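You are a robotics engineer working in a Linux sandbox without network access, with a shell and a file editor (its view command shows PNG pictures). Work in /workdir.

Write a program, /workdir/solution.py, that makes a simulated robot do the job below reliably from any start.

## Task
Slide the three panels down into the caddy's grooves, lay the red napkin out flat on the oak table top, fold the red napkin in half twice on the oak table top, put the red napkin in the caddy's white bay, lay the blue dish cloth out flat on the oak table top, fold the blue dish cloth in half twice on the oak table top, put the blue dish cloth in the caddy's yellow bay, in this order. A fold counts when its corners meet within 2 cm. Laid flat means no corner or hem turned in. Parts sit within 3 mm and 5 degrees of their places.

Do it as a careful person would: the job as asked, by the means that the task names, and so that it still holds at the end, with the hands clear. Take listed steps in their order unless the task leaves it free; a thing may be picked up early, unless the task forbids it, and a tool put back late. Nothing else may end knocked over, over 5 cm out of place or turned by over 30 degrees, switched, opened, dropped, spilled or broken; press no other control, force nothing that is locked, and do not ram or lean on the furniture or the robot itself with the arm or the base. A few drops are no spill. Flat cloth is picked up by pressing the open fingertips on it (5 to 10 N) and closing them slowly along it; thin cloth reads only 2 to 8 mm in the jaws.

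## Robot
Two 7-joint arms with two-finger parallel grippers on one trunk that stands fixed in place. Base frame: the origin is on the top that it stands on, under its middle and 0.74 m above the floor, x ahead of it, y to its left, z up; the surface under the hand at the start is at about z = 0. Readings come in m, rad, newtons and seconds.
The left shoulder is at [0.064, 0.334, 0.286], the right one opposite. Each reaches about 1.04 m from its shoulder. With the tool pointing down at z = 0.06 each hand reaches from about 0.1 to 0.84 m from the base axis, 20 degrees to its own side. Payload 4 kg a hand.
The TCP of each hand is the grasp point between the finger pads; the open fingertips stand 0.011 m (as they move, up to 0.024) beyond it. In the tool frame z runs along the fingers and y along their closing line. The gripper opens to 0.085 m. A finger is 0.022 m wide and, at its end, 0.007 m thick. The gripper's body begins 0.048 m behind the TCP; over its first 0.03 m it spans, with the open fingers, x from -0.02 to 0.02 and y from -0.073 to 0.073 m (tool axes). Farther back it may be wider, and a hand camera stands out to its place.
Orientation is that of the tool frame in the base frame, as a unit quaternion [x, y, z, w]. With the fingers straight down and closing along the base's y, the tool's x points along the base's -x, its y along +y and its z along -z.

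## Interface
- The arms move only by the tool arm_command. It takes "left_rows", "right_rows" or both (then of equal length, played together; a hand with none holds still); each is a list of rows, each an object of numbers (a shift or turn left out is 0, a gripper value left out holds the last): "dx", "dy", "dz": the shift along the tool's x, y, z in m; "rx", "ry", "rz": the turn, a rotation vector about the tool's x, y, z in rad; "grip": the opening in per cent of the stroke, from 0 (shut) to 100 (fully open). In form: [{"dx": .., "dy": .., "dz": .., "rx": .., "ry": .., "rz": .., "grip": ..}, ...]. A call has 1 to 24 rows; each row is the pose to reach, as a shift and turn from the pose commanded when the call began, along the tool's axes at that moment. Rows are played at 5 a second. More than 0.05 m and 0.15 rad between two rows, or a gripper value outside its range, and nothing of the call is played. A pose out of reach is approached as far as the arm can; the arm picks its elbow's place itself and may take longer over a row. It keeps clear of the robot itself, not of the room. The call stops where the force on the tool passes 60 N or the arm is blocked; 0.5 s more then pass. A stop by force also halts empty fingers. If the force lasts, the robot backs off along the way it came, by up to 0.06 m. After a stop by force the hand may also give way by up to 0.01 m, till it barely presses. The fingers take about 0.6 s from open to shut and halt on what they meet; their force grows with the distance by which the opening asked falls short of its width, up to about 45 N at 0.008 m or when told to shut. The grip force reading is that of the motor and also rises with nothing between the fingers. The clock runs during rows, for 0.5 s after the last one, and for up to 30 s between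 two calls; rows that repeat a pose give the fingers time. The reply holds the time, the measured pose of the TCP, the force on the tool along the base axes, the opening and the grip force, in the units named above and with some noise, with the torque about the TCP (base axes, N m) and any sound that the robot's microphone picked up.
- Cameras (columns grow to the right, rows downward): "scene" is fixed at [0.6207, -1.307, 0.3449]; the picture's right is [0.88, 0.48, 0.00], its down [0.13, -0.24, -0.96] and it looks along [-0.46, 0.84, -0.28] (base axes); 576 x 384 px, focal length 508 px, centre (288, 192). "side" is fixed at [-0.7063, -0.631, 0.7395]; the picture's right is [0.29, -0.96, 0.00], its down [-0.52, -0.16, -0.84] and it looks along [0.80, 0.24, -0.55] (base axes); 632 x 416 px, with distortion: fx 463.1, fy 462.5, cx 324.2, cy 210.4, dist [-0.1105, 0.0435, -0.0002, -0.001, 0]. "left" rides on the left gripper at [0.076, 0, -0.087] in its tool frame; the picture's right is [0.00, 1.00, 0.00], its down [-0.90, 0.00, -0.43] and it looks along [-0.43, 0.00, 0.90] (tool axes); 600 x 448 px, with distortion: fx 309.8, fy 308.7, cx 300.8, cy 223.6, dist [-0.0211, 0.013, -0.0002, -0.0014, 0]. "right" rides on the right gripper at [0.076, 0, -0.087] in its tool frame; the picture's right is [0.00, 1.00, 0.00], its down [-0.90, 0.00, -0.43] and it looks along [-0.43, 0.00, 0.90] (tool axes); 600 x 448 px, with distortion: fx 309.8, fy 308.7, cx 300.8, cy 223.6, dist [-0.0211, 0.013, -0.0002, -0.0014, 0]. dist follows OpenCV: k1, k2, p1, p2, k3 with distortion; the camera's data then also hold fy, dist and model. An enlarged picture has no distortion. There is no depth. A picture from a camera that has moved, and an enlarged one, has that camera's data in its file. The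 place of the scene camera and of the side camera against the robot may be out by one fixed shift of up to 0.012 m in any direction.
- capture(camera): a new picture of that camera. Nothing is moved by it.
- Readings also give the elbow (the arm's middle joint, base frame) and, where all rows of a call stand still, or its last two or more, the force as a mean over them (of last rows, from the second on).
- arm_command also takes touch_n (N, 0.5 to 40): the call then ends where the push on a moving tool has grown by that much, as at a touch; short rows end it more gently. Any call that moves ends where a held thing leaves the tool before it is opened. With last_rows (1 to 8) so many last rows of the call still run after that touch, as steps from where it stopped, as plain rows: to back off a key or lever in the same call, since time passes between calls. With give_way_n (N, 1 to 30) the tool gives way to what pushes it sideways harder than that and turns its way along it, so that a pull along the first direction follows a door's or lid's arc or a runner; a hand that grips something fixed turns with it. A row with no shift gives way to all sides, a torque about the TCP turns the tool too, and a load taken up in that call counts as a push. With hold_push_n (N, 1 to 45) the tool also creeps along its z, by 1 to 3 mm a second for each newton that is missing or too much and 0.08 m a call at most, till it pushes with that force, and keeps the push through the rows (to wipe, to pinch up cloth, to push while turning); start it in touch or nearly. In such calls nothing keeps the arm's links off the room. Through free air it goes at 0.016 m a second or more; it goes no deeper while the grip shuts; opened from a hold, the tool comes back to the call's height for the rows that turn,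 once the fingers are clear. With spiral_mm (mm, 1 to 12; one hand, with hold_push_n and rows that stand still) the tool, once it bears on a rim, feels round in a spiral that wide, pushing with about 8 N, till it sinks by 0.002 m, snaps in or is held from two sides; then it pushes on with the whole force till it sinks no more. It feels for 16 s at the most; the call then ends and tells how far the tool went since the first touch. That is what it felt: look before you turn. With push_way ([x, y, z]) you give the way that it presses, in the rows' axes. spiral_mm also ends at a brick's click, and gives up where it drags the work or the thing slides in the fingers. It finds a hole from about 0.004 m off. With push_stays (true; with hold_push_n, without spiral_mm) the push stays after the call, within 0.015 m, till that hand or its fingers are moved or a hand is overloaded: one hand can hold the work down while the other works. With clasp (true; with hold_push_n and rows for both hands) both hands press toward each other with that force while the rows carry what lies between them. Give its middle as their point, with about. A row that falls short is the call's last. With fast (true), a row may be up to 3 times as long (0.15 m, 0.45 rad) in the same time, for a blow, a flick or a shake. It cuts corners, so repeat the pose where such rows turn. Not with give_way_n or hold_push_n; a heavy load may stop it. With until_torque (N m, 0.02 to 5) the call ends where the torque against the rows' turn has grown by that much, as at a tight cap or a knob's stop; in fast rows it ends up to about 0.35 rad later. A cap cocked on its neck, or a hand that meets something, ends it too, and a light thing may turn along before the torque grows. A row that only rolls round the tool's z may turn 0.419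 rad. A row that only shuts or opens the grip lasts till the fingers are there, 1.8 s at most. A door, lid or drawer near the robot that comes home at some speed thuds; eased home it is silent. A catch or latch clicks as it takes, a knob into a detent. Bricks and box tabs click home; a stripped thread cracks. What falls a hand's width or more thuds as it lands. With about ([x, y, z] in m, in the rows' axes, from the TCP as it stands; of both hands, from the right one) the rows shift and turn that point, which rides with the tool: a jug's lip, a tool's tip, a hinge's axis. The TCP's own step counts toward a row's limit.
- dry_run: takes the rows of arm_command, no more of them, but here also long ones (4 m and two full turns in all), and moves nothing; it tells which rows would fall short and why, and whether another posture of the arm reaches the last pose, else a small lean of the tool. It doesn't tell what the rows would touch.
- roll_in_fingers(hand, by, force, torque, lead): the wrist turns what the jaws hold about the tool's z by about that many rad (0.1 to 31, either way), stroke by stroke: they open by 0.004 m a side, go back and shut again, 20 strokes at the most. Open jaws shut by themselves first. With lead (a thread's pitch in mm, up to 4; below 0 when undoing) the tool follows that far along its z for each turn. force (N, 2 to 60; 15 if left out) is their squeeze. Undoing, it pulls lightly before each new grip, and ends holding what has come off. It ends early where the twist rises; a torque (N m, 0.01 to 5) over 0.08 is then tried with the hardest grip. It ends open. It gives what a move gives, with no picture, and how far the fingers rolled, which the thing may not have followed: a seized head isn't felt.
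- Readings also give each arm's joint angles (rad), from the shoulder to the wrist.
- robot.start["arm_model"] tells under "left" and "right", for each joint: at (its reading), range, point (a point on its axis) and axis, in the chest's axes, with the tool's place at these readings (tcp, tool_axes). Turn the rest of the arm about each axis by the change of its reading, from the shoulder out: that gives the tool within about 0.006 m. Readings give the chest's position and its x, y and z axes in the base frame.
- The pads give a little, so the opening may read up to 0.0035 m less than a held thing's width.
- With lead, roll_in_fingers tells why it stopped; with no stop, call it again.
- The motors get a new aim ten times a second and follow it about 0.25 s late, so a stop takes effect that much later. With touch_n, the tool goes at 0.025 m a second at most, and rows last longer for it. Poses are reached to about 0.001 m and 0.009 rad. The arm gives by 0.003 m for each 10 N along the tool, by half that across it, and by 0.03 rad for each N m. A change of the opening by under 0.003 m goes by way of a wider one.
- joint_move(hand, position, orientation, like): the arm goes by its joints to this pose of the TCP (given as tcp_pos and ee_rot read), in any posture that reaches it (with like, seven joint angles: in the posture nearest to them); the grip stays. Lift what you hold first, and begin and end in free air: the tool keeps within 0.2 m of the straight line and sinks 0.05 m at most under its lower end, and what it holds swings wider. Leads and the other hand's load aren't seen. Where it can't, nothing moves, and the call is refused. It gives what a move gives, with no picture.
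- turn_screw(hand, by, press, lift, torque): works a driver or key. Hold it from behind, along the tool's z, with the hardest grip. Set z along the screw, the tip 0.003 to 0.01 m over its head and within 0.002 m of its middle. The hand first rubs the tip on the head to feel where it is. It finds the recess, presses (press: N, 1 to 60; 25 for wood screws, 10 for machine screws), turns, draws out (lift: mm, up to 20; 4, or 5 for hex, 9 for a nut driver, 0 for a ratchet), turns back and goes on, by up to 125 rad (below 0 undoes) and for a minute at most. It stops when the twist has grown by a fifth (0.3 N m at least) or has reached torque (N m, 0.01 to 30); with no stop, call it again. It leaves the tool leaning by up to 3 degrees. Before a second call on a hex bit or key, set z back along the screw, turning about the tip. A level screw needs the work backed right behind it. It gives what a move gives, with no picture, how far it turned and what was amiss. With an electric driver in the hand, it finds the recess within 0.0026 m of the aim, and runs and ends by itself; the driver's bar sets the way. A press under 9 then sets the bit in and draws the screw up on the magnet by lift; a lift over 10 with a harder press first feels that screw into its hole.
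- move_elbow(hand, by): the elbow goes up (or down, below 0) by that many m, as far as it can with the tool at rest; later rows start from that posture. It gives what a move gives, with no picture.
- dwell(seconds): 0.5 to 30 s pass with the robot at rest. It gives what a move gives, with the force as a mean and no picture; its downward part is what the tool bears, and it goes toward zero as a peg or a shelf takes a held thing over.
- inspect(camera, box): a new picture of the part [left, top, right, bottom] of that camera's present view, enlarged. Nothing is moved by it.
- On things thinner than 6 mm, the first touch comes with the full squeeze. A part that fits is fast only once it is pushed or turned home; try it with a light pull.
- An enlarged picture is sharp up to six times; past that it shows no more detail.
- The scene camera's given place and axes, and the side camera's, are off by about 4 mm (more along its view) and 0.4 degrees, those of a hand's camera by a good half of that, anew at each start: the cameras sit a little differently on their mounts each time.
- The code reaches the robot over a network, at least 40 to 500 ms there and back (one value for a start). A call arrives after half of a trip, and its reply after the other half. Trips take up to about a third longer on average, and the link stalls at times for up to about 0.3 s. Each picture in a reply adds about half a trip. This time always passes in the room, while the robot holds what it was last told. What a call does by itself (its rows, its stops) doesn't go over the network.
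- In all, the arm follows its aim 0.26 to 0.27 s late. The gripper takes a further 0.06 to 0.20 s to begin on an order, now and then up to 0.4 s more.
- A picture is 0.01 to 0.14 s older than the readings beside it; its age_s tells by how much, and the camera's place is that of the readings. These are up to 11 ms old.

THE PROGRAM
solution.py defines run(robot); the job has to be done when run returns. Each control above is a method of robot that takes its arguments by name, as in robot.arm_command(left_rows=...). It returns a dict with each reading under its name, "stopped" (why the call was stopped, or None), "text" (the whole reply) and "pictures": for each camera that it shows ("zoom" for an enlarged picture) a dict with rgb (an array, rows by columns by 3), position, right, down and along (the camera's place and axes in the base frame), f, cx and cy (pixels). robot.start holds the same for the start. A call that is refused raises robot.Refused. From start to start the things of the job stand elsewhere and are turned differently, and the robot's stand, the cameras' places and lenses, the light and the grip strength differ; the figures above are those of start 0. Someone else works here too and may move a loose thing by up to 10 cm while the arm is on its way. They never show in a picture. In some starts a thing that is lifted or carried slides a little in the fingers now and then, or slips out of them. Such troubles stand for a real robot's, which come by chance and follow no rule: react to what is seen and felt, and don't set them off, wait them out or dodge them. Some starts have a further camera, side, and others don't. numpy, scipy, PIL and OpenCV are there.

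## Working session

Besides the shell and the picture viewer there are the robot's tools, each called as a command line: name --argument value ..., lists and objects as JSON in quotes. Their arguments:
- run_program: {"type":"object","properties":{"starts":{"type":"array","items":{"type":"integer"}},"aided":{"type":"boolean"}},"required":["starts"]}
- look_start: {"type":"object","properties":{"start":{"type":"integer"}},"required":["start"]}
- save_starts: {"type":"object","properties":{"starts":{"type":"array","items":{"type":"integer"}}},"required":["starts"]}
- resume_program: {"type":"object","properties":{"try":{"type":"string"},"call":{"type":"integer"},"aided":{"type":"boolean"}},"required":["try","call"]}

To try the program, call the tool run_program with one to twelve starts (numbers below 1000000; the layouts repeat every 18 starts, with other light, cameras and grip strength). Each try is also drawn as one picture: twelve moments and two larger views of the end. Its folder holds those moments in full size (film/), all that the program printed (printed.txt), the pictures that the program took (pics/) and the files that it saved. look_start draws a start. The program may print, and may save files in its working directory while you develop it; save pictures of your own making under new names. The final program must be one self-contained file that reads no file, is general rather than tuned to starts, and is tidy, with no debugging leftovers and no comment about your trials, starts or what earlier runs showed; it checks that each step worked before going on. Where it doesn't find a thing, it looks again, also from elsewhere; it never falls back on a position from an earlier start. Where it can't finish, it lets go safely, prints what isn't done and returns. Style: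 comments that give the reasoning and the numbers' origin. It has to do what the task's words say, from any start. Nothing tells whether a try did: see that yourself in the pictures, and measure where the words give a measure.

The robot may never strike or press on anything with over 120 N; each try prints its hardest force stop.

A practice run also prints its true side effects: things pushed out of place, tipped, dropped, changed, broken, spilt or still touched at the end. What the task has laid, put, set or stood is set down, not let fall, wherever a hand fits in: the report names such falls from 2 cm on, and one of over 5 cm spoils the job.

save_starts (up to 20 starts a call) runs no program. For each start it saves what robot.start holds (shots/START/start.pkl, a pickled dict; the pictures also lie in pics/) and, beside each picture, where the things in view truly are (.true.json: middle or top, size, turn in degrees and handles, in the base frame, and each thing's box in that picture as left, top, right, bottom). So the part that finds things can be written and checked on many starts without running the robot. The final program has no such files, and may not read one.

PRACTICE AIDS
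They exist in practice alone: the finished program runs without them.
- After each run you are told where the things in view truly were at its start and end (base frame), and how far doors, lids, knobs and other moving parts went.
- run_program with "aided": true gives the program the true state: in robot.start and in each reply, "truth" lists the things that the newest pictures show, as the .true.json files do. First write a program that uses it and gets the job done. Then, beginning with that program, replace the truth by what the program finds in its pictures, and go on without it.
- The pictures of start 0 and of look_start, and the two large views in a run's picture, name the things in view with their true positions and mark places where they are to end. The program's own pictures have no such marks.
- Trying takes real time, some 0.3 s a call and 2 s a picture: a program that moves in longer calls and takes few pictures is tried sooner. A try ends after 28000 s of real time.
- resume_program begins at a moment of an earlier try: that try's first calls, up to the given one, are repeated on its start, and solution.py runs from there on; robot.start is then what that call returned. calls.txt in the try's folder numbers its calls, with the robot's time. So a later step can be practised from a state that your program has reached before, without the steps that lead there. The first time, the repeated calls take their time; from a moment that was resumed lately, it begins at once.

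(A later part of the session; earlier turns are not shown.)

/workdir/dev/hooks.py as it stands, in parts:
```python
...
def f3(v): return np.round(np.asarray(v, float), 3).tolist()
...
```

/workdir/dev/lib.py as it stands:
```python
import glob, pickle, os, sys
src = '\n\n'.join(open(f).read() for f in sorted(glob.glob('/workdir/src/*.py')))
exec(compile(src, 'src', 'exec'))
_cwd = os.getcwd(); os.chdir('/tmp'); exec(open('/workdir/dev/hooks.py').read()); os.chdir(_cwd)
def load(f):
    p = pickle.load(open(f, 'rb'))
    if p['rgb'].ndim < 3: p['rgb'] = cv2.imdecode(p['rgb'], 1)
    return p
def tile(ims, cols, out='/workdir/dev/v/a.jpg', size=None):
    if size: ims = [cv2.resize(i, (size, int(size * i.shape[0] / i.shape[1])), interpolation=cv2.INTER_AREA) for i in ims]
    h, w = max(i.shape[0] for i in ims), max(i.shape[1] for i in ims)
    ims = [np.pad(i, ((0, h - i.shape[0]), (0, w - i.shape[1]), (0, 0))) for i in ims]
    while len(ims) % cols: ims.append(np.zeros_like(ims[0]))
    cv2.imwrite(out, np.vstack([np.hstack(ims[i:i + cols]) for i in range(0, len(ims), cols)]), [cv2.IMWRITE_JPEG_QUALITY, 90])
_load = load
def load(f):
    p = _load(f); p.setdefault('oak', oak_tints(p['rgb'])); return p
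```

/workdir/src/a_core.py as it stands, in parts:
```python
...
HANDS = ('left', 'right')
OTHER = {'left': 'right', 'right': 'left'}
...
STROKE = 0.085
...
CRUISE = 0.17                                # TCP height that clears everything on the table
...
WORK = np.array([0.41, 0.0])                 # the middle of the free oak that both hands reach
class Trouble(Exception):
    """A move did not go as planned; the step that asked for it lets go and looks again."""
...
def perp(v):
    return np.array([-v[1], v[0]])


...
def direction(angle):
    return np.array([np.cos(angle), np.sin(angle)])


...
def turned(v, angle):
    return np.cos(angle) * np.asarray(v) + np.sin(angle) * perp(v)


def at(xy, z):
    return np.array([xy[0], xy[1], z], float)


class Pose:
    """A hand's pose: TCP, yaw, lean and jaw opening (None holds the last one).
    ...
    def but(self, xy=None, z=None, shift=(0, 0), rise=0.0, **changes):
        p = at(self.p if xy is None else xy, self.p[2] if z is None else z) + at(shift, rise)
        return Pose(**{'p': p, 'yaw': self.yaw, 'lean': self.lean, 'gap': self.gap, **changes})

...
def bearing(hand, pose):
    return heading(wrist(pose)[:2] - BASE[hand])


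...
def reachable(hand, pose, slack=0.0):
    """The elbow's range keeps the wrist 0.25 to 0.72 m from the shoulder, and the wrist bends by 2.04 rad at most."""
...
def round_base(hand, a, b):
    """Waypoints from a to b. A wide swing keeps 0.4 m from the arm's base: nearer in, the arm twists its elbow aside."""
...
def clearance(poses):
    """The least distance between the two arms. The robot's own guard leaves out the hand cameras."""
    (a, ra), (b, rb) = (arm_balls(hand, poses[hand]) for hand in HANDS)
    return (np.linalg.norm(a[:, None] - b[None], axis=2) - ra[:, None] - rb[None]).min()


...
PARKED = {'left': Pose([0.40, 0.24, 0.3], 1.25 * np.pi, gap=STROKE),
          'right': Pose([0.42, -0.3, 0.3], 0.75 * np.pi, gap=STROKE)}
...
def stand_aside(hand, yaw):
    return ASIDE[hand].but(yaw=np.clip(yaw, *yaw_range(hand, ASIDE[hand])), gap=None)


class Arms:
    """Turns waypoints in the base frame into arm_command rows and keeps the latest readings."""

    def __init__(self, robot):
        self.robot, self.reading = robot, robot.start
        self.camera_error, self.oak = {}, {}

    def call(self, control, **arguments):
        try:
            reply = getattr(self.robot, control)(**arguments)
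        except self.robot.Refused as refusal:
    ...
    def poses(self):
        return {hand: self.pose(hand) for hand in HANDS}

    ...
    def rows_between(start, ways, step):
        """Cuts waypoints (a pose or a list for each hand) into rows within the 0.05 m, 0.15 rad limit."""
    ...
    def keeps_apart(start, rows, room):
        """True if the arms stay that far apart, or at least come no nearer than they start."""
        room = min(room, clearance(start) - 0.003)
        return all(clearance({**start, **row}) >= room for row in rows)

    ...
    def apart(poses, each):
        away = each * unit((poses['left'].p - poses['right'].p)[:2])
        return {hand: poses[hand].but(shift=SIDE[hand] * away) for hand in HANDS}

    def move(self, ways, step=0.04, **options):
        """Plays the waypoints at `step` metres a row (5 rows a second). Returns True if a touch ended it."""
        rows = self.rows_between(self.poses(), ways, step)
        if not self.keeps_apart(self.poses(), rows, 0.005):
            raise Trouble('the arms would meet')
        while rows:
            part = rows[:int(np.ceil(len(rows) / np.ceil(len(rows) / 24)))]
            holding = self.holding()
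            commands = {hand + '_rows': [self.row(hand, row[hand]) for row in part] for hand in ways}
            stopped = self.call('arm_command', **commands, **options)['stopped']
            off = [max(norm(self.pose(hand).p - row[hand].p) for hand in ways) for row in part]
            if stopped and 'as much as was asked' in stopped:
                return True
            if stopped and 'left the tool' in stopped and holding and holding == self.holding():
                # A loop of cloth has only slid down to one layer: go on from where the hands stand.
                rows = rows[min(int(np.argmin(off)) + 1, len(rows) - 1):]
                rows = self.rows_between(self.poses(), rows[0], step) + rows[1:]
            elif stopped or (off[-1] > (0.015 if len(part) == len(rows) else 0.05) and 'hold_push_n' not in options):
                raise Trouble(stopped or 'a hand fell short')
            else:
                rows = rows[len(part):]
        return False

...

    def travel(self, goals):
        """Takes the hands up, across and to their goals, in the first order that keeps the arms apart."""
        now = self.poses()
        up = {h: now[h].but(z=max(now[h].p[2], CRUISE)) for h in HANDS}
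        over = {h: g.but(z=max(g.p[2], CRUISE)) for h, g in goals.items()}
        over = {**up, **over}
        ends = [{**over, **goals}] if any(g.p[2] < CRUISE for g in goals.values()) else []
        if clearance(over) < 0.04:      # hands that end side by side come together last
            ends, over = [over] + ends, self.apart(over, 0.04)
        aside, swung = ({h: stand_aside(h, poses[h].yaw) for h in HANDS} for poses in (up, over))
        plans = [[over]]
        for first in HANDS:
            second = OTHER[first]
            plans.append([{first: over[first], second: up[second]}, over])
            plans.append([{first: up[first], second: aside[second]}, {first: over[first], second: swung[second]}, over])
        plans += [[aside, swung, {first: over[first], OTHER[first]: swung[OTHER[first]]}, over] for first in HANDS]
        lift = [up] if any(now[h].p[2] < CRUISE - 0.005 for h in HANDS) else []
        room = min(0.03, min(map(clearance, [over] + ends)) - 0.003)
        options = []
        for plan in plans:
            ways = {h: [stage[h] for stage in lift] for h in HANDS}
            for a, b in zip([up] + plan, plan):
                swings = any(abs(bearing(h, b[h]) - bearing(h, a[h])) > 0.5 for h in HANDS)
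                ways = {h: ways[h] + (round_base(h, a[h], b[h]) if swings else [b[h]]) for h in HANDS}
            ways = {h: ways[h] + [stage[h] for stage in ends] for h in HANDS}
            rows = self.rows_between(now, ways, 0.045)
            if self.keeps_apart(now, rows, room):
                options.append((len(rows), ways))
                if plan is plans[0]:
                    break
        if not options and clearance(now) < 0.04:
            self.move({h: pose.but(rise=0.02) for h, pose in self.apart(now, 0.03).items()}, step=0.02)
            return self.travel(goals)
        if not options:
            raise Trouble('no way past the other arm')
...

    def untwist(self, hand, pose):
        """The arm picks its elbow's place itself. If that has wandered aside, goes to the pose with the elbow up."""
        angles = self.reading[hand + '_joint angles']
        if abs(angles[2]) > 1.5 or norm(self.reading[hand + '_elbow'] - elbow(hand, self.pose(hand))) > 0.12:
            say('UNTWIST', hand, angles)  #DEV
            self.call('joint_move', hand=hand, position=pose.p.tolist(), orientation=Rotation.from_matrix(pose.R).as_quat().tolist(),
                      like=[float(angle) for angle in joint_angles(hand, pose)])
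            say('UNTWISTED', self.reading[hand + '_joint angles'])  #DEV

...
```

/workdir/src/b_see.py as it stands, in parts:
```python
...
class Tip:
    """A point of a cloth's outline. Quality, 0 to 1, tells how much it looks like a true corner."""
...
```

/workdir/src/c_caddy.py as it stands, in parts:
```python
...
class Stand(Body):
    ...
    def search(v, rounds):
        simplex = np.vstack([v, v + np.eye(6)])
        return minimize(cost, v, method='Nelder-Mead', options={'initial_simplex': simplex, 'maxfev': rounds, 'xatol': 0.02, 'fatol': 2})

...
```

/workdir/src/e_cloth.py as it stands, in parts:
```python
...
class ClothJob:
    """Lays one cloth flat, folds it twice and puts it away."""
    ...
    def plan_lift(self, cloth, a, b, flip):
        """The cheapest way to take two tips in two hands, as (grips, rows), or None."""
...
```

```bash
cd /workdir; cat dev/exp8.py | head -80; python3 - <<'E'
exec(open('dev/lib.py').read())
fs=sorted(glob.glob('runs/010_start[0-5]/x*strip.jpg'))[:6]
print([cv2.imread(f).shape for f in fs])
tile([cv2.imread(f) for f in fs],1,size=1500)
E
```

```text
def safely(job, f, *args):
    try: return f(*args)
    except Trouble as t:
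        say('TROUBLE', t)
        a = job.arms; held = [h for h in HANDS if a.width(h) < 0.02]
        if held:
            a.move({h: a.pose(h).but(z=min(a.pose(h).p[2], 0.05)) for h in held}); job.let_go(held)

class Job(ClothJob):
    kind = 'D'; offset = 0.0
    def grip(s, tip, other, cloth):
        d = tip.inward
        if s.kind == 'D': return tip.p + 0.023 * d, d, 0.054
        if s.kind == 'P': return tip.p + 0.040 * d, d, 0.060
        if s.kind == 'Q': return tip.p + 0.050 * d, d, 0.066
    def plan_lift(self, cloth, a, b):
        plans = []
        body = np.sign((cloth.centre - a.p) @ perp(a.p - b.p))
        for tips, way in (((a, b), body), ((b, a), -body)):
            G = [self.grip(tips[0], tips[1], cloth), self.grip(tips[1], tips[0], cloth)]
            for left in yaws_for('left', *G[0][:2]):
                for right in yaws_for('right', *G[1][:2]):
                    grips = {'left': fingertips(G[0][0], 0, left, gap=G[0][2]), 'right': fingertips(G[1][0], 0, right, gap=G[1][2])}
                    ways, turn, twist = self.lifting_rows(grips, way)
                    if turn > 2.1: continue
                    stages = [grips, {h: grips[h].but(z=CRUISE) for h in HANDS}] + [{h: ways[h][i] for h in HANDS} for i in (3, 6, -1)]
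                    room = min(map(clearance, stages))
                    if room > 0.015: plans.append((0.5 * turn + 2 * twist + 20 * max(0, 0.05 - room), grips, ways, way))
        return min(plans, key=lambda plan: plan[0], default=None)
    def spread(self, cloth, noise=0.0):
        plan = next(filter(None, (self.plan_lift(cloth, a, b) for a, b in self.corner_pairs(cloth, noise)[:4])), None)
        if plan is None: return False
        _, grips, ways, way = plan; a = self.arms
        draw(cloth, [(g.p[:2], perp(direction(g.yaw)), g.gap) for g in grips.values()], self.kind)
        if len(self.reach_and_pinch(grips)) < 2: raise Trouble('a pinch missed ' + self.kind)
        a.move(ways, step=0.048)
        a.move({h: ways[h][-1].but(xy=(ways[h][-1].p[0], WORK[1] + SIDE[h] * 0.19)) for h in HANDS}, step=0.004, touch_n=2)
        state(a, 'taut'); now = a.poses(); half = (now['left'].p[1] - now['right'].p[1]) / 2 - 0.003
        F = lambda h, x, y, z, gap=None, lean=UPRIGHT: fingertips(WORK + (way * x, SIDE[h] * (half + y)), z, now[h].yaw, lean, gap)
        both = lambda f, **kw: a.move({h: f(h) for h in HANDS}, **kw)
        out = np.array([0.707, 0.707]); w = grips['left'].gap; back = 0.008
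        both(lambda h: [F(h, -0.18, 0, 0.285), F(h, 0.065, 0, 0.025), F(h, 0.095, 0, 0.02), F(h, 0.09, -0.005, 0.008)], step=0.03)
        both(lambda h: F(h, 0.088, -0.007, -0.012), step=0.004, touch_n=2); q = a.poses()
        S = lambda h, v, gap: q[h].but(shift=(way * v[0], SIDE[h] * v[1]), gap=gap)
        end = (w / 2 + 1.3 * back) * out + [0.02, 0.008]
        both(lambda h: [q[h]] + [S(h, out * w / 2 * i / 5, w * i / 5) for i in range(1, 6)] + [S(h, end, w)], step=0.01, hold_push_n=4)
        self.let_go_at = [a.pose(h).p[:2] for h in HANDS]; self.way = way
        both(lambda h: a.pose(h).but(z=CRUISE))
        return True
    def plan_fold(self, quad, way, target):
        quad.centre = quad.centre - self.offset * way
        return ClothJob.plan_fold(self, quad, way, target)

VAR = {  # gap, press, rows, inset, lean, closing angle from the edge
 'a50p8': (0.05, 8, 5, 0.022, 0.13, 0), 'b85p8': (0.085, 8, 10, 0.022, 0.13, 0), 'c50p22': (0.05, 22, 5, 0.022, 0.13, 0), 'd85p22': (0.085, 22, 10, 0.022, 0.13, 0),
 'e65p3': (0.065, 3, 8, 0.022, 0.13, 0), 'fslow': (0.065, 8, 20, 0.022, 0.0, 0), 'gover': (0.065, 8, 8, 0.004, 0.0, 0), 'hcorner': (0.065, 8, 8, 0.011, 0.2, 0),
 'iscoop': (0.066, 8, 8, 0.025, 0.05, 90), 'jscoop45': (0.066, 8, 8, 0.012, 0.05, 45)}

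def trial(job, cl, name, along):
    a = job.arms; h = 'left'; gap, press, n, inset, lean, ang = VAR[name]
    q = cl.quad(); u, length, breadth = q.axis(X); out = perp(u)
    mid = q.centre + along * u; near = np.abs((cl.outline - mid) @ u) < 0.025
    edge = np.median([d for d in (cl.outline[near] - mid) @ out if d > 0.03])
    spot = mid + (edge - inset) * out; closing = turned(u, np.radians(ang))
    yaw = min(yaws_for(h, spot, closing), key=lambda y: direction(y) @ (out + 0.1 * u))
    g = fingertips(spot, 0, yaw, lean * (out if ang == 0 else closing), gap)
    draw(cl, [(spot, closing, gap)], name)
    a.travel({h: g.but(z=CRUISE), 'right': PARKED['right']}); job.touch_down({h: g})
    a.call('arm_command', left_rows=[{'grip': 100 * gap / STROKE * f} for f in [1, 1] + ([1, 1, 1] if press > 10 else []) + list(np.linspace(1, 0, n + 1)[1:])][:24], hold_push_n=press)
    w0 = a.width(h); p = a.pose(h)
    a.move({h: [p.but(rise=0.04)] * 2}, step=0.015)
    say('TRIAL', job.colour, 'ledge' if job.offset else 'even', name, 'w %.1f %.1f' % (1000 * w0, 1000 * a.width(h)))
    z = a.picture(h, [150, 120, 450, 420]); show(z, 'z_%s_%.1f' % (name, 1000 * a.width(h)))
    a.move({h: p.but(rise=0.006)}, step=0.015); a.move({h: p.but(rise=-0.012)}, step=0.004, touch_n=2); p = a.pose(h)
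    a.move({h: [p] + [p.but(gap=gap * i / 6) for i in (1, 2, 3, 4, 5, 6, 6)]}, hold_push_n=4)
    a.move({h: a.pose(h).but(z=CRUISE)})

def run(robot):
    a = Arms(robot); k = start_id(robot); colour = 'red' if k % 4 != 3 else 'blue'; job = Job(a, colour)
[(540, 540, 3), (540, 540, 3), (540, 540, 3), (540, 540, 3), (540, 540, 3), (540, 540, 3)]
```

View /workdir/dev/v/a.jpg

```text
read_image /workdir/dev/v/a.jpg failed: ret.returncode=1, ret.stderr=b'convert: the picture is 1500x9000 pixels; each side may be at most 4096\n'
```

```bash
cd /workdir; cat > dev/t26.py <<'E'
import re,glob,numpy as np
out=[]
for f in sorted(glob.glob('runs/021_*/log.txt')):
    T={int(l.split()[0]):float(l.split()[1]) for l in open(f.replace('log.txt','calls.txt')) if l[0].isdigit()}
    L=open(f).read().split('PANELS DONE')[1].splitlines()
    r=[]
    for l in L:
        m=re.search(r'#(\d+) .*pinched.*l \[.*?\] w([\d.]+) F.*r \[.*?\] w([\d.]+)',l)
        if m and max(float(m[2]),float(m[3]))<0.02:
            n=int(m[1]); r.append('%.0f:%.0f'%(max(float(m[2]),float(m[3]))*1e3,T[n]-T[n-1]))
    print(f[14:16],' '.join(r))
E
python3 dev/t26.py; sed -n 100,135p runs/021_start61/calls.txt | awk '{if(p)printf "%.1f ",$2-p; p=$2}'
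```

```text
60 12:8 2:4 2:3 4:13 4:13 9:9 2:4 7:8 8:9 7:9 3:5 2:4 4:8 5:9
61 6:8 8:13 5:8 2:4 2:8 3:13 4:8 5:8 2:4 2:3 2:4 4:9 11:4
62 2:6 6:8 2:4 2:10 3:8 4:8 8:8 2:4 3:3 2:13 4:13 4:4
63 7:8 7:8 6:8 10:9 2:3 7:4 6:8
64 5:8 6:8 4:8 2:4 7:8 6:8 4:8 8:8 7:9 4:8 7:8 6:8
65 3:8 2:4 2:4 2:3 3:13 7:13 7:8 5:8 2:5 2:3 5:18 4:6
66 8:7 9:8 2:4 7:8 2:8 2:8 8:8 7:8 10:8 2:4 2:4 7:8 2:3 2:4 2:4 7:8 4:8
67 2:4 8:9 7:8 9:4 8:8 8:8 2:4 10:4 2:4 11:4 6:8 2:5 2:4 2:4 3:9
68 8:9 5:9 6:8 8:13 4:4 5:8 8:9 7:9 6:9 7:8 8:8 5:9
69 8:8 2:4 12:3 2:8 7:7 6:8 7:9 7:8 9:8 2:8 6:8 8:8 8:8 8:8 8:8 10:9
70 2:4 5:8 2:4 7:8 9:8 8:3
71 5:8 3:8 2:4 2:3 2:4 2:13 3:13 2:4 4:4 8:4 6:8 2:3 4:13 9:8
1.2 4.4 7.5 3.9 0.9 0.2 5.7 4.4 1.1 1.5 13.3 4.5 1.2 4.9 4.3 0.9 0.1 3.9 1.2 1.6 8.3 4.4 1.8 4.4 7.3 4.8 0.9 0.1 4.5 3.5 1.1 1.6 3.9 5.3 1.3 
```

```bash
cd /workdir; cat dev/mock.py; cat dev/pre.txt; cat dev/build.py; sed -n 1,60p src/d_panels.py
```

```text
"""kinematic stand-in for the robot: mock.py start picfile... (pictures are handed out in turn for look_down)"""
import sys, os, pickle, numpy as np, cv2, importlib.util
from scipy.spatial.transform import Rotation as Rot
class Refused(Exception): pass
class Robot:
    Refused = Refused
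    def __init__(s, k, pics):
        s.start = pickle.load(open(f'/workdir/shots/{k}/start.pkl', 'rb')); s.r = dict(s.start); s.pics = pics; s.i = 0
    def arm_command(s, touch_n=None, hold_push_n=None, **kw):
        if touch_n and s.r["left_tcp_pos"][2] > 0.2 and "left_rows" in kw: return dict(s.r, stopped="as much as was asked", text="")
        stopped = None; r = dict(s.r); n = 0
        for h, y0, sg in (('left', .33, 1), ('right', -.33, -1)):
            rows = kw.get(h + '_rows')
            if not rows: continue
            assert 1 <= len(rows) <= 24; n = len(rows)
            p0 = np.array(r[h + '_tcp_pos']); R0 = Rot.from_quat(r[h + '_ee_rot']); lp, lR = p0, R0
            for row in rows:
                p = p0 + R0.apply([row.get(k, 0) for k in ('dx', 'dy', 'dz')]); R = R0 * Rot.from_rotvec([row.get(k, 0) for k in ('rx', 'ry', 'rz')])
                if np.linalg.norm(p - lp) > 0.05 or (lR.inv() * R).magnitude() > 0.15: raise Refused('step %s %s' % (np.linalg.norm(p - lp), (lR.inv() * R).magnitude()))
                if p[2] < 0.024 and touch_n: p[2] = 0.025; stopped = 'as much as was asked'
                M = R.as_matrix(); w = p - 0.3095 * M[:, 2]; d = np.linalg.norm(w - [0.06, y0, 0.286])
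                if not 0.25 < d < 0.725: print('REACH', h, p.round(3), round(d, 3))
                if p[2] < 0.017: print('LOW', h, p.round(3))
                w0 = lp - 0.3095 * lR.as_matrix()[:, 2]
                dy = -(lR.inv() * R).as_rotvec()[2] - (np.arctan2(w[1] - y0, w[0] - .06) - np.arctan2(w0[1] - y0, w0[0] - .06))
                j = list(r[h + '_joint angles']); j[6] -= sg * dy; r[h + '_joint angles'] = j
                if abs(j[6]) > 3.12: print('J7', h, p.round(3), round(j[6], 2))
                if 'grip' in row: r[h + '_gripper_width'] = max(0.002, row['grip'] * 0.00085)
                lp, lR = p, R
            r[h + '_tcp_pos'] = lp.tolist(); r[h + '_ee_rot'] = lR.as_quat().tolist()
            r[h + '_elbow'] = m.elbow(h, m.Pose.from_axes(lp, lR.as_matrix())).tolist(); r[h + '_grip_force'] = 30 * (r[h + '_gripper_width'] < 0.0025)
        r['clock'] += n / 5 + 0.8; r['stopped'] = stopped; r['text'] = ''; s.r = r
        return r
    def capture(s, camera): return dict(pictures={camera: s.start['pictures'][camera]}, text='', stopped=None)
    def inspect(s, camera, box):
        if s.i >= len(s.pics): raise KeyboardInterrupt
        f = s.pics[s.i]
        if box == [122, 0, 478, 266]: s.i += 1
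        p = pickle.load(open(f, 'rb'))
        if p['rgb'].ndim < 3: p['rgb'] = cv2.imdecode(p['rgb'], 1)
        return dict(pictures=dict(zoom=p), text='', stopped=None)
os.makedirs('/tmp/mock', exist_ok=True); pics = [os.path.abspath(f) for f in sys.argv[2:]]; os.chdir('/tmp/mock'); os.system('rm -f *')
spec = importlib.util.spec_from_file_location('sol', '/workdir/solution.py'); m = importlib.util.module_from_spec(spec); spec.loader.exec_module(m)
exec(os.environ.get('PRE', ''), m.__dict__)
try: m.run(Robot(int(sys.argv[1]), pics))
except KeyboardInterrupt: pass
print(open('log.txt').read()[-6000:])
def _r(self): self.caddy = Caddy([0.19, -0.545], 0.1); self.filled = {-1, 0, 1}; self.stand = Stand([0.08, -0.82], 0)
PanelJob.run = _r
PanelJob.look_at_caddy = lambda s: None
"""build.py [exp.py | final | dev] : writes solution.py"""
import sys, glob, re
mode = sys.argv[1] if len(sys.argv) > 1 else 'dev'
src = '\n\n'.join(open(f).read().rstrip('\n') + '\n' for f in sorted(glob.glob('/workdir/src/*.py')))
if mode == 'final':
    src = ''.join(l for l in src.splitlines(True) if '#DEV' not in l)
else:
    src += open('/workdir/dev/hooks.py').read()
    if mode != 'dev': src += open(mode).read()
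    src += '''
_run = run
def run(robot):
    try: _run(robot)
    except Exception: say(traceback.format_exc()); print('EXC', traceback.format_exc().splitlines()[-1])
    say('END real=%.0f' % (time.time() - DEV['t0']))
'''
out = sys.argv[2] if len(sys.argv) > 2 else '/workdir/solution.py'
open(out, 'w').write(src); compile(src, 'solution', 'exec')
print(len(src.splitlines()), 'lines')
# ---------------------------------------------------------------------------------------------
# Panels. Only the right hand reaches the caddy.
# ---------------------------------------------------------------------------------------------

GRIP_HEIGHT = TALL - 0.02        # TCP above a held panel's foot: the fingertips stay 6 mm above the stand's rails
PASS = 0.028                     # opening that passes over a panel and between its neighbours
OVERVIEWS = ((0.17, -0.66), (0.2, -0.8), (0.32, -0.5), (0.05, -0.6), (0.45, -0.7), (0.4, -0.2), (0.4, 0.1))
CLEAR_SPOT = np.array([0.42, -0.12])      # free oak, where a panel is set down to be taken anew


def gripper_points(gap):
    """Points on fingers, knuckles and camera housing (tool frame), at that opening."""
    tip, half = finger_length(gap), gap / 2
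    slabs = [(0.011, half, half + 0.007, tip), (0.011, half, half + 0.009, tip - 0.015), (0.011, half, half + 0.016, tip - 0.033),
             (0.02, half, half + 0.03, -0.04), (0.02, 0.0, 0.073, -0.055)]
    points = [[x, side * y, z] for wide, inner, outer, z in slabs for side in (-1, 1)
              for x in np.linspace(-wide, wide, 5) for y in np.linspace(inner, outer, 4)]
    return np.array(points + [[x, y, -0.06] for x in (0.05, 0.08, 0.11) for y in (-0.03, 0, 0.03)])


class PanelJob:
    """Slides the three panels into the caddy's grooves."""

    def __init__(self, arms):
        self.arms, self.caddy, self.stand = arms, None, None
        self.filled, self.standing = set(), []
        self.drags, self.missed, self.nudged = 0, False, False
        self.dice = np.random.default_rng(0)      # so that a second attempt is not the first one over again

    def look(self, xy, height=0.5, yaw=np.pi / 2):
        picture = self.arms.look_down('right', xy, height, yaw if xy[1] < -0.3 else np.pi)
        show(picture, 'look', True)  #DEV
        return picture

    def find_caddy(self):
        """Finds the caddy. Views half a turn apart also tell how the hand camera sits on its mount."""
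        for xy in OVERVIEWS:
            pictures = [self.look(xy, 0.6)]
            caddy = Caddy.find(pictures[0], xy)
            if caddy is not None:
                pictures += [self.look(caddy.xy, 0.5, 1.45 * np.pi), self.look(caddy.xy - 0.04 * Y)]
                error = caddy.fit(pictures, calibrate=True)
                if caddy.match > 0.5:
                    self.caddy = caddy
                    self.arms.camera_error['right'] = self.arms.camera_error.get('right', 0) + error
                    return
        raise GiveUp('the caddy is not to be seen')

    def look_at_caddy(self, along=0.0):
        picture, self.nudged = self.look(self.caddy.groove(along) - 0.04 * Y), False
        self.caddy.fit([picture])
        if self.caddy.match < 0.5:
            self.find_caddy()
            picture = self.look(self.caddy.groove(along) - 0.04 * Y)
        return picture

    def in_groove(self, index):
        return Panel(self.caddy.groove(index), self.caddy.yaw + np.pi / 2, FLOOR)

    def is_seated(self, index):
```

```bash
cd /workdir; sed -n 60,360p src/d_panels.py
```

```text
    def is_seated(self, index):
        """Seen at a slant, a panel's top stands out against oak or floor; 3 mm too high, it misses by a pixel or two."""
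        picture = self.look_at_caddy(0.65 * np.sign(self.caddy.along[0]) * (index == 0))
        share = self.in_groove(index).edge_points(picture, 2)[3]
        say('seated?', index, share)  #DEV
        return share > 0.55

    def known(self):
        return [self.in_groove(index) for index in self.filled] + self.standing

    def known_green(self):
        return self.caddy.solids()[:-1] + [solid for panel in self.known() for solid in panel.solids()]

    def standing_at(self, picture, xy, yaw):
        """The panel that stands near xy, in the stand or on the table, or None."""
        in_stand = self.stand is None or norm(xy - CLEAR_SPOT) > 0.2
        panel = Panel(xy, yaw, STAND if in_stand else 0.0)
        panel.fit([picture])
        return panel if panel.match > 0.6 else None

    def survey(self, places):
        """Looks at these places in turn till a panel is found. Returns a standing one, or the patch of a fallen one."""
        for xy in places:
            picture = self.look(xy, 0.5 if xy is places[0] else 0.6)
            shown = [panel for panel in self.standing if norm(panel.xy - xy) < 0.15]
            self.standing = [panel for panel in self.standing if panel not in shown]
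            self.standing += filter(None, (self.standing_at(picture, panel.xy, panel.yaw) for panel in shown))
            for middle, length, width, _ in green_patches(picture, xy, self.known_green(), STAND + 0.045):
                if 0.17 < norm(length) < 0.23 and width < 0.045 and not self.caddy.height(middle):
                    self.standing += filter(None, [self.standing_at(picture, middle, heading(length))])
            if self.stand is None and len(self.standing) == 3:
                self.stand = Stand(np.mean([panel.xy for panel in self.standing], 0), self.standing[0].yaw)
            patches = green_patches(picture, xy, self.known_green(), 0.02)
            say('survey', f3(xy), len(self.standing), [round(p[3] * 1e4, 1) for p in patches])  #DEV
            if patches and patches[0][3] > 0.0008:
                return patches[0]
            if self.standing and (len(self.standing) + len(self.filled) >= 3 or xy is places[-1]):
                return None
        raise GiveUp('no panel is to be seen')

    def holds(self, hand, width):
        return abs(self.arms.width(hand) - width + 0.001) < 0.004      # the pads give a little

    def holds_something(self, hand):
        return 0.004 < self.arms.width(hand) < 0.075 and self.arms.reading[hand + '_grip_force'] > 5

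    def take(self, panel, lean):
        """Grips a standing panel at the middle of its top and draws it up."""
        yaw = np.pi + wrap(panel.yaw, np.pi)

        def grip(rise, gap=None):
            return Pose(at(panel.xy, panel.foot + GRIP_HEIGHT + rise), yaw, -lean * direction(yaw), gap)
        self.arms.travel({'right': grip(0.055, PASS)})
        self.arms.move({'right': grip(0.055)})
        before = panel.xy.copy()
        panel.fit([self.arms.picture('right')])
        if panel.match < 0.6 or norm(panel.xy - before) > 0.008:
            raise Trouble('the panel is not where it was')
        yaw = np.pi + wrap(panel.yaw, np.pi)
        self.arms.move({'right': [grip(0.04), grip(0)]}, step=0.01, touch_n=5)
        if self.arms.pose('right').p[2] > grip(0.003).p[2]:
            raise Trouble('the fingers met something')
        self.arms.move({'right': [grip(0, gap) for gap in (0.02, 0.012, 0, 0)]})
        if not self.holds('right', THICK):
            raise Trouble('the grip missed the panel')
        self.standing.remove(panel)
        self.arms.move({'right': grip(0.03)}, step=0.015)

    def slide_in(self, index, lean):
        """One end first, as there is about 0.5 mm of play and a push on one end turns the panel in the pads.

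        The end under the camera goes in 8 mm lower and 5 mm short of its groove's back. Drawn up to
        that back, it brings the other end over its groove. The loose caddy yields by what is left."""
        arms = self.arms
        yaw = np.pi / 2 + wrap(self.caddy.yaw, np.pi)
        out, tilt = -direction(yaw), 0.04
        corner = self.caddy.groove(index) + (LONG / 2 - 0.005) * out

        def pose(z, aside=0.0, swing=0.0, tilt=tilt):
            """With the leading corner at height z, and the other end swung round it."""
            u = turned(out, swing / LONG)
            return Pose(at(corner + aside * perp(out) - (LONG / 2 - GRIP_HEIGHT * tilt) * u, z + GRIP_HEIGHT + LONG / 2 * tilt),
                        yaw + swing / LONG, (lean + tilt) * u)

        def height():
            return arms.pose('right').p[2] - pose(0).p[2]

        def lower(z):
            return arms.move({'right': pose(z)}, step=0.004, touch_n=1.8)

        def twist():
            return np.array(arms.reading['right_ft_torque'][:2]) @ perp(out)

        sweep = np.array([0.25, 0.5, 0.75, 1, 1, 0.65, 0.35, 0, -0.25, -0.5, -0.75, -1, -1, -0.5, 0, 0])
        arms.travel({'right': pose(RIM + 0.03)})
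        dev_carry(self)  #DEV
        arms.move({'right': pose(RIM + 0.03)})
        if self.caddy.edge_points(arms.picture('right'), 4)[3] < 0.4:
            raise Trouble('the caddy is not where it was')
        rim = None      # the height at which the second end rests on the rim
        for attempt in range(9):
            # A weak grip lets the panel turn before a touch is felt, so the torque is heeded too.
            if not lower(RIM - 0.016 if rim is None else rim - 0.007) and abs(twist()) < 0.1:
                break
            arms.bear('right', [arms.pose('right')] * 4, 2)
            z = height()
            if z > RIM + 0.008:
                raise Trouble('the panel has slid down in the fingers')
            say('slide', attempt, 'z %.1f T %.2f' % (1e3 * (z - RIM), twist()))  #DEV
            if twist() < -0.08:       # the leading end bears: feel sideways for its groove
                arms.bear('right', [pose(z, aside=(0.002 + 0.0003 * attempt) * s) for s in sweep], 2)
            elif twist() > 0.06 or z < RIM - 0.008:
                if rim is not None:
                    arms.bear('right', [pose(z, swing=(0.002 + 0.0003 * attempt) * s) for s in sweep], 2)
                    if height() < rim - 0.004:
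                        break
                rim, z = z if rim is None else rim, z + 0.001
                arms.move({'right': pose(z)})
                start, corner = arms.pose('right').p[:2], corner + 0.011 * out
                arms.move({'right': pose(z)}, step=0.0012, touch_n=2)
                corner = corner + ((arms.pose('right').p[:2] - start) @ out - 0.011) * out
                say('  drawn %.1f' % (1e3 * (arms.pose('right').p[:2] - start) @ out))  #DEV
        else:
            raise Trouble('the panel does not enter')
        arms.move({'right': [pose(height(), tilt=0), pose(FLOOR - 0.005, tilt=0)]}, step=0.004, touch_n=10)
        true_panel(arms, 'seat')  #DEV
        self.release('right', PASS)

    def release(self, hand, gap):
        now = self.arms.pose(hand)
        half_way = (gap + self.arms.width(hand)) / 2
        self.arms.move({hand: [now.but(gap=half_way), now.but(gap=gap), now, now.but(p=now.p - 0.05 * now.R[:, 2])]}, step=0.025)

    def lift(self, hand):
        """A panel weighs 1 N; one that pulls harder is fast in the caddy, and is let go of."""
        start = self.arms.pose(hand)
        if self.arms.move({hand: start.but(rise=0.05)}, step=0.005, touch_n=4):
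            state(self.arms, 'lift')  #DEV
            self.arms.move({hand: start}, step=0.005)
            self.release(hand, min(self.arms.width(hand) + 0.02, STROKE))
            raise Trouble('the panel is stuck')

    def set_down(self, hand, pose, gap):
        """Takes what the hand holds to that pose, lowers it till it bears and lets go."""
        self.arms.travel({hand: pose.but(z=0.13), OTHER[hand]: ASIDE[OTHER[hand]]})
        self.arms.move({hand: pose.but(z=0.022)}, step=0.005, touch_n=8)
        self.release(hand, gap)

    def grips_on_fallen(self, middle, axes):
        """Grips on a panel that lies anyhow: over its foot and top edge, or on its faces.

        Each is (cost, how far the hand would run into things, pose, width, whether ready to hand over)."""
        along, normal, up = axes.T
        around = [self.caddy] + self.known() + [self.stand] * (self.stand is not None)
        grips = []
        for closing, width, down, reach, depths in ((up, TALL, normal, THICK / 2, (0.024, 0.016, 0.011, 0.0075)),
                                                    (normal, THICK, up, TALL / 2, (0.035, 0.027, 0.02))):
            down, gap = -down * np.sign(down[2]), min(width + 0.018, STROKE)
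            points = gripper_points(gap)
            roll = np.clip(np.arctan2(closing[2], -down[2]), -0.5, 0.5)      # what would set the fingers upright
            for x, pitch, turn, depth, side in product((0, 0.02, -0.02, 0.034, -0.034, 0.045, -0.045), (0, 0.3, -0.3),
                                                       (0, roll / 2, roll), depths, (1, -1)):
                y = side * (np.cos(turn) * closing + np.sin(turn) * down)
                z = np.cos(pitch) * (np.cos(turn) * down - np.sin(turn) * closing) + np.sin(pitch) * along
                tips = middle + x * along + (depth - reach + abs(np.sin(turn)) * width / 2) * z
                pose = Pose.from_axes(tips - finger_length(gap) * z, np.stack([np.cross(y, z), y, z], 1), gap)
                low = yaw_range('right', pose)[0]
                pose = pose.but(yaw=low + (pose.yaw - low) % (2 * np.pi))
                if z[2] < -0.6 and all(reachable('right', p) for p in (pose, pose.but(z=CRUISE))):
                    body = pose.p + points @ pose.R.T
                    sunk = max(0.0, (np.max([thing.height(body[:, :2]) for thing in around], 0) - body[:, 2]).max())
                    # Flat, with its top edge at the tool's -y and gripped off its middle, it leaves room for the left hand.
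                    ready = width == TALL and side < 0 and pitch == turn == 0 and abs(x) == 0.034 and abs(normal[2]) > 0.99
                    grips.append((300 * sunk + 10 * abs(x) + abs(pitch) + abs(turn) + z[2] - 10 * depth - ready, sunk, pose, width, ready))
        return grips

    def drag_free(self, middle, axes):
        """Presses shut fingertips on a panel that leaves the jaws no room, and draws it toward more room."""
        offset = middle[:2] - self.caddy.xy
        aside, along = offset @ perp(self.caddy.along), unit(axes[:2, 0]) * np.sign(axes[0, 0])
        if abs(aside) < BEAM:
            way = [0.03 * unit(self.caddy.groove(0.5 * np.sign(offset @ self.caddy.along)) - middle[:2])]
        else:       # out of the lane between caddy and stand, then away from the caddy
            out = max(0.04, 0.27 - middle[0]) * along
            way = [out, out + 0.03 * np.sign(aside) * perp(self.caddy.along)]
        pose = fingertips(middle, middle[2], np.pi + wrap(heading(along), np.pi), gap=0.0)
        self.arms.travel({'right': pose.but(rise=0.04)})
        self.arms.move({'right': pose.but(rise=-0.005)}, step=0.005, touch_n=3)
        self.arms.bear('right', [self.arms.pose('right').but(shift=shift) for shift in [0 * X] + way], 5, step=0.008)

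    def rescue(self, patch):
        """Gets a panel that has fallen or jammed a step nearer to standing on clear oak. Returns where to look next."""
        xy, length = patch[:2]
        pictures = [self.look(xy + shift, 0.45) for shift in (-0.11 * X - 0.03 * Y, 0.11 * X - 0.03 * Y, 0.1 * Y)]
        middle, axes, share = fit_fallen(pictures, self.known_green(), xy, heading(length))
        for index in {-1, 0, 1} - self.filled:      # it may have dropped right into a groove
            if norm(middle - at(self.caddy.groove(index), FLOOR + TALL / 2)) < 0.02 and self.is_seated(index):
                self.filled.add(index)
                return []
        if share < 0.6:
            raise Trouble('something green is there, but no panel')
        grips, self.nudged = self.grips_on_fallen(middle, axes), True      # the caddy is loose, and may shift in the rescue
        dev_fallen(self, pictures, middle, axes, share, grips)  #DEV
        _, sunk, pose, width, ready = min(grips, key=lambda grip: grip[0] + 0.05 * self.dice.random(), default=(0, 1, 0, 0, 0))
        if sunk > 0.003 + 0.004 * self.drags or self.missed:
            self.drags, self.missed = self.drags + 1, False
            self.drag_free(middle, axes)
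            return [self.arms.pose('right').p[:2]]
        back, self.missed = -pose.R[:, 2], True
        self.arms.travel({'right': pose.but(p=pose.p + 0.06 * back)})
        beyond = np.clip((pose.p - middle) @ back + 0.001 + (TALL - width) / 2, 0.002, 0.01)      # deeper, if there is room after all
        self.arms.move({'right': [pose.but(p=pose.p + 0.02 * back), pose.but(p=pose.p - beyond * back)]}, step=0.006, touch_n=5)
        now = self.arms.pose('right')
        self.arms.move({'right': [now.but(p=now.p + (0.001 + finger_length(max(gap, width)) - finger_length(pose.gap)) * back, gap=gap)
                                  for gap in (pose.gap - 0.006, pose.gap - 0.012, width, width - 0.015, width - 0.015)]})
        state(self.arms, 'rescue grip')  #DEV
        if self.arms.width('right') < max(width - 0.01, 0.004) or self.arms.width('right') > width + 0.006:
            self.release('right', pose.gap)
            raise Trouble('the grip missed the panel')
        self.drags, self.missed = 0, False
        self.lift('right')
        if ready:
            self.hand_over(pose.R.T @ (middle - now.p))
        elif width == TALL:      # laid flat on clear oak, it is ready for that grip
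            self.set_down('right', Pose(at(CLEAR_SPOT, 0), np.pi, gap=None).but(lean=self.level_lean(pose.R.T @ axes[:, 1])), STROKE)
        else:                    # held upright it just stands; held upside down it is tipped over
            self.set_down('right', Pose(at(CLEAR_SPOT, 0), np.pi, UPRIGHT if axes[2, 2] > 0 else 0.5 * Y), 0.06)
        return [CLEAR_SPOT]

    @staticmethod
    def level_lean(normal):
        """The lean at which a hand at yaw pi holds a panel level, given the panel's normal in the tool frame."""
        return np.array([normal[0], -normal[1]]) * np.sign(normal[2])

    def hand_over(self, middle):
        """The right hand turns a panel that it holds by its edges upright; the left takes it and stands it up."""
        upright = Pose(at(CLEAR_SPOT + 0.09 * Y, 0.15), np.pi, -np.pi / 2 * Y)
        self.arms.travel({'right': upright.but(z=CRUISE, lean=UPRIGHT), 'left': ASIDE['left']})
        self.arms.move({'right': upright})
        p, R = self.arms.frame('right')
        spot = p + R @ (middle + [0.021 * np.sign(middle[0]), 0, 0])      # 55 mm from the right hand's finger
        grip = Pose(at(spot, spot[2] - TALL / 2 + GRIP_HEIGHT), np.pi, gap=0.035)
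        self.arms.move({'left': [grip.but(shift=0.12 * Y, rise=0.08), grip.but(rise=0.06)]})
        self.arms.move({'left': grip}, step=0.01, touch_n=5)
        self.arms.move({'left': [self.arms.pose('left').but(gap=gap) for gap in (0.025, 0.015, 0, 0)]})
        state(self.arms, 'handed')  #DEV
        if not self.holds('left', THICK):
            raise Trouble('the left hand missed the panel')
        self.release('right', STROKE)
        self.arms.move({'right': [upright.but(shift=-0.12 * Y), ASIDE['right'].but(z=0.2, yaw=np.pi)]})
        self.set_down('left', Pose(at(CLEAR_SPOT + 0.06 * Y, 0), np.pi), 0.05)

    def free_hands(self):
        """After trouble: an empty hand makes way, and what a hand still holds is set down on clear oak."""
        holding = [hand for hand in HANDS if self.holds_something(hand)]
        if len(holding) == 2:
            self.release(holding.pop(), STROKE)
        for hand in holding:
            other = self.arms.pose(OTHER[hand])
            self.arms.move({OTHER[hand]: other.but(shift=0.06 * SIDE[OTHER[hand]] * Y, z=max(other.p[2], CRUISE))})
            if self.arms.pose(hand).p[2] < 0.1:
                self.lift(hand)
            self.set_down(hand, Pose(at(CLEAR_SPOT, 0), np.pi), min(self.arms.width(hand) + 0.04, STROKE))

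    def fill_next(self):
        """Takes the standing panel nearest to hand to the free groove nearest to the robot. Returns where to look next."""
        index = min({-1, 0, 1} - self.filled, key=lambda index: self.caddy.groove(index)[0])
        if self.nudged:
            self.look_at_caddy()
        yaw = np.pi / 2 + wrap(self.caddy.yaw, np.pi)
        # Close to its own base the arm needs the wrist tipped outward, in the panel's plane.
        lean = next((lean for lean in np.arange(0, 0.6, 0.05)
                     if reachable('right', Pose(at(self.caddy.groove(index), 0.06), yaw, -lean * direction(yaw)))), 0.0)
        self.take(min(self.standing, key=lambda panel: (panel.foot, norm(panel.xy - self.caddy.xy))), lean)
        self.slide_in(index, lean)
        if not self.is_seated(index):
            return [self.caddy.groove(0.0 if index else 0.7)]
        self.filled.add(index)
        return []

    def run(self):
        self.find_caddy()
        places, upset = [np.array(OVERVIEWS[1])], False
        for _ in range(24):
            try:
                if upset:
                    self.free_hands()
                    self.arms.park()
                    self.look_at_caddy()
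                    upset = False
                patch = self.survey(places + [np.array(xy) for xy in OVERVIEWS]) if places or not self.standing else None
                places = self.fill_next() if patch is None else self.rescue(patch)
                if len(self.filled) == 3:
                    return
            except Trouble as trouble:
                say('TROUBLE', trouble); state(self.arms, 'grip force %s' % self.arms.reading['right_grip_force'])  #DEV
                places, upset = [self.arms.pose('right').p[:2]] * (not self.holds_something('right')) + [CLEAR_SPOT], True
        raise GiveUp('%d of the panels are in their grooves' % len(self.filled))
```

```bash
cd /workdir; cat > dev/t27.py <<'E'
"""travel planner check: from PARKED to two-hand grips and back"""
exec(open('/workdir/dev/lib.py').read())
class Fake(Arms):
    def __init__(s, poses): s.now = dict(poses); s.rows = 0
    def pose(s, h): return s.now[h]
    def move(s, ways, step=0.04, **o):
        rows = s.rows_between(s.poses(), ways, step)
        if not s.keeps_apart(s.poses(), rows, 0.005): raise Trouble('the arms would meet')
        s.bad = getattr(s, 'bad', 0) + any(not reachable(h, r[h], 0.15) for r in rows for h in r)
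        s.rows += len(rows); s.now = {**s.now, **rows[-1]}
rng = np.random.default_rng(0); n = 0; fails = {}; rows = []; bad = 0
LOOK = {'left': PARKED['left'], 'right': Pose([0.40, 0, 0.5], np.pi, [-0.2, 0], STROKE)}
class C: pass
job = ClothJob(None, None, 'red')
t0 = time.time()
for i in range(int(sys.argv[1])):
    c = C(); c.centre = WORK + rng.normal(0, 0.05, 2); a = rng.uniform(0, 2 * np.pi); L = rng.uniform(0.14, 0.28)
    T = [Tip(c.centre + 0.12 * direction(a) + s * L / 2 * perp(direction(a)), turned(-direction(a), s * 0.8 + rng.normal(0, 0.4)), 1) for s in (1, -1)]
    plan = job.plan_lift(c, *T, bool(i % 2))
    if plan is None: continue
    n += 1; grips, ways = plan
    for name, a, b in (('to', LOOK, {h: g.but(rise=0.04) for h, g in grips.items()}), ('from', grips, PARKED), ('look', grips, LOOK), ('mid', {h: ways[h][3] for h in HANDS}, PARKED),
                       ('trail', {h: ways[h][3] for h in HANDS}, {'left': Pose(at(WORK + 0.2 * Y, 0.4), np.pi), 'right': stand_aside('right', ways['right'][3].yaw)})):
        f = Fake(a)
        try: f.travel(b); rows.append(f.rows); bad += f.bad > 0
        except Trouble as t:
            fails.setdefault(name, []).append(i)
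            if len(sys.argv) > 2: print(name, t, {h: (f3(a[h].p), round(a[h].yaw, 2)) for h in HANDS}, round(clearance(a), 3))
print(n, {k: len(v) for k, v in fails.items()}, 'rows', np.mean(rows), max(rows), 'unreachable', bad, 'time', time.time() - t0)
E
python3 dev/t27.py 300 v | tail -20
```

```text
from no way past the other arm {'left': ([0.471, -0.055, 0.021], np.float64(4.07)), 'right': ([0.296, -0.067, 0.021], np.float64(2.14))} 0.044
look no way past the other arm {'left': ([0.471, -0.055, 0.021], np.float64(4.07)), 'right': ([0.296, -0.067, 0.021], np.float64(2.14))} 0.044
from no way past the other arm {'left': ([0.217, -0.087, 0.021], np.float64(0.09)), 'right': ([0.384, -0.064, 0.021], np.float64(4.01))} 0.047
look no way past the other arm {'left': ([0.217, -0.087, 0.021], np.float64(0.09)), 'right': ([0.384, -0.064, 0.021], np.float64(4.01))} 0.047
from no way past the other arm {'left': ([0.518, 0.165, 0.021], np.float64(1.95)), 'right': ([0.295, 0.166, 0.021], np.float64(3.78))} 0.071
look no way past the other arm {'left': ([0.518, 0.165, 0.021], np.float64(1.95)), 'right': ([0.295, 0.166, 0.021], np.float64(3.78))} 0.071
to no way past the other arm {'left': ([0.4, 0.24, 0.3], 3.93), 'right': ([0.4, 0.0, 0.5], 3.14)} 0.113
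from no way past the other arm {'left': ([0.299, -0.109, 0.021], np.float64(2.72)), 'right': ([0.552, -0.089, 0.021], np.float64(3.79))} 0.08
look no way past the other arm {'left': ([0.299, -0.109, 0.021], np.float64(2.72)), 'right': ([0.552, -0.089, 0.021], np.float64(3.79))} 0.08
from no way past the other arm {'left': ([0.574, 0.044, 0.021], np.float64(5.08)), 'right': ([0.36, 0.024, 0.021], np.float64(4.01))} 0.058
look no way past the other arm {'left': ([0.574, 0.044, 0.021], np.float64(5.08)), 'right': ([0.36, 0.024, 0.021], np.float64(4.01))} 0.058
192 {'from': 5, 'look': 5, 'to': 1} rows 20.819810326659642 66 unreachable 7 time 174.8430359363556
```

```bash
cd /workdir; cp src/a_core.py dev/a_core_021.py; cp src/e_cloth.py dev/e_cloth_021.py; python3 - <<'E'
s=open('src/a_core.py').read()
a=s.index("    @staticmethod\n    def apart(poses, each):"); b=s.index("    def move(self, ways")
s=s[:a]+s[b:]
a=s.index("    def travel(self, goals):"); b=s.index("    def untwist(")
s=s[:a]+'''    def travel(self, goals):
        """Takes the hands up, across and to their goals, in the shortest of the orders that keep the arms apart."""
        now = self.poses()
        up = {h: now[h].but(z=max(now[h].p[2], CRUISE)) for h in HANDS}
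        over = {**up, **{h: g.but(z=max(g.p[2], CRUISE)) for h, g in goals.items()}}
        lift = [up] * any(now[h].p[2] < CRUISE - 0.005 for h in HANDS)
        sink = [{**over, **goals}] * any(g.p[2] < CRUISE for g in goals.values())
        room = min(0.03, min(map(clearance, [up, over] + sink)) - 0.003)
        for parting in (lambda poses: [poses], drawing_apart):      # hands side by side part first, and come together last
            (*leaving, start), (*arriving, end) = parting(up), parting(over)
            options = []
            for plan in crossings(start, end):
                stages = lift + (leaving + [start])[1:]
                for a, b in zip([start] + plan, plan):
                    swings = any(abs(bearing(h, b[h]) - bearing(h, a[h])) > 0.5 for h in HANDS)
                    stages += [dict(zip(HANDS, pair)) for pair in zip(*(round_base(h, a[h], b[h]) for h in HANDS))] if swings else [b]
                ways = {h: [stage[h] for stage in stages + arriving[::-1] + sink] for h in HANDS}
                rows = self.rows_between(now, ways, 0.045)
                if self.keeps_apart(now, rows, room):
                    options.append((len(rows), ways))
                    if len(plan) == 1:
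                        break
            if options:
                return self.move(min(options, key=lambda option: option[0])[1], step=0.045)
        raise Trouble('no way past the other arm')

'''+s[b:]
s=s.replace('''

class Arms:''','''

def drawing_apart(poses):
    """Stages that take the hands from each other and toward their own sides, each the best of a few short steps."""
    def merit(stage):
        return min(clearance(stage), 0.08) + 0.25 * (stage['left'].p - stage['right'].p)[1]

    stages = [poses]
    while merit(stages[-1]) < 0.16 and len(stages) < 16:      # reached with 0.08 m of room and 0.32 m between the hands
        steps = [(hand, stages[-1][hand].but(shift=0.035 * direction(k * np.pi / 4))) for hand in HANDS for k in range(8)]
        stages.append(max(({**stages[-1], hand: pose} for hand, pose in steps if reachable(hand, pose, np.pi)), key=merit, default=poses))
    return stages


def crossings(start, end):
    """Orders in which two hands can get from start to end: at once, in turn, or with one or both stepping aside."""
    aside, swung = ({h: stand_aside(h, poses[h].yaw) for h in HANDS} for poses in (start, end))
    yield [end]
    for first, second in OTHER.items():
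        yield [{first: end[first], second: start[second]}, end]
        yield [{first: start[first], second: aside[second]}, {first: end[first], second: swung[second]}, end]
        yield [aside, swung, {first: end[first], second: swung[second]}, end]


class Arms:''')
open('src/a_core.py','w').write(s)
E
python3 dev/t27.py 300 v | tail -20
```

```text
to no way past the other arm {'left': ([0.4, 0.24, 0.3], 3.93), 'right': ([0.4, 0.0, 0.5], 3.14)} 0.113
from no way past the other arm {'left': ([0.335, 0.113, 0.021], np.float64(3.72)), 'right': ([0.557, 0.171, 0.021], np.float64(5.69))} 0.021
look no way past the other arm {'left': ([0.335, 0.113, 0.021], np.float64(3.72)), 'right': ([0.557, 0.171, 0.021], np.float64(5.69))} 0.021
192 {'to': 1, 'from': 1, 'look': 1} rows 21.253918495297807 66 unreachable 3 time 195.1947419643402
```

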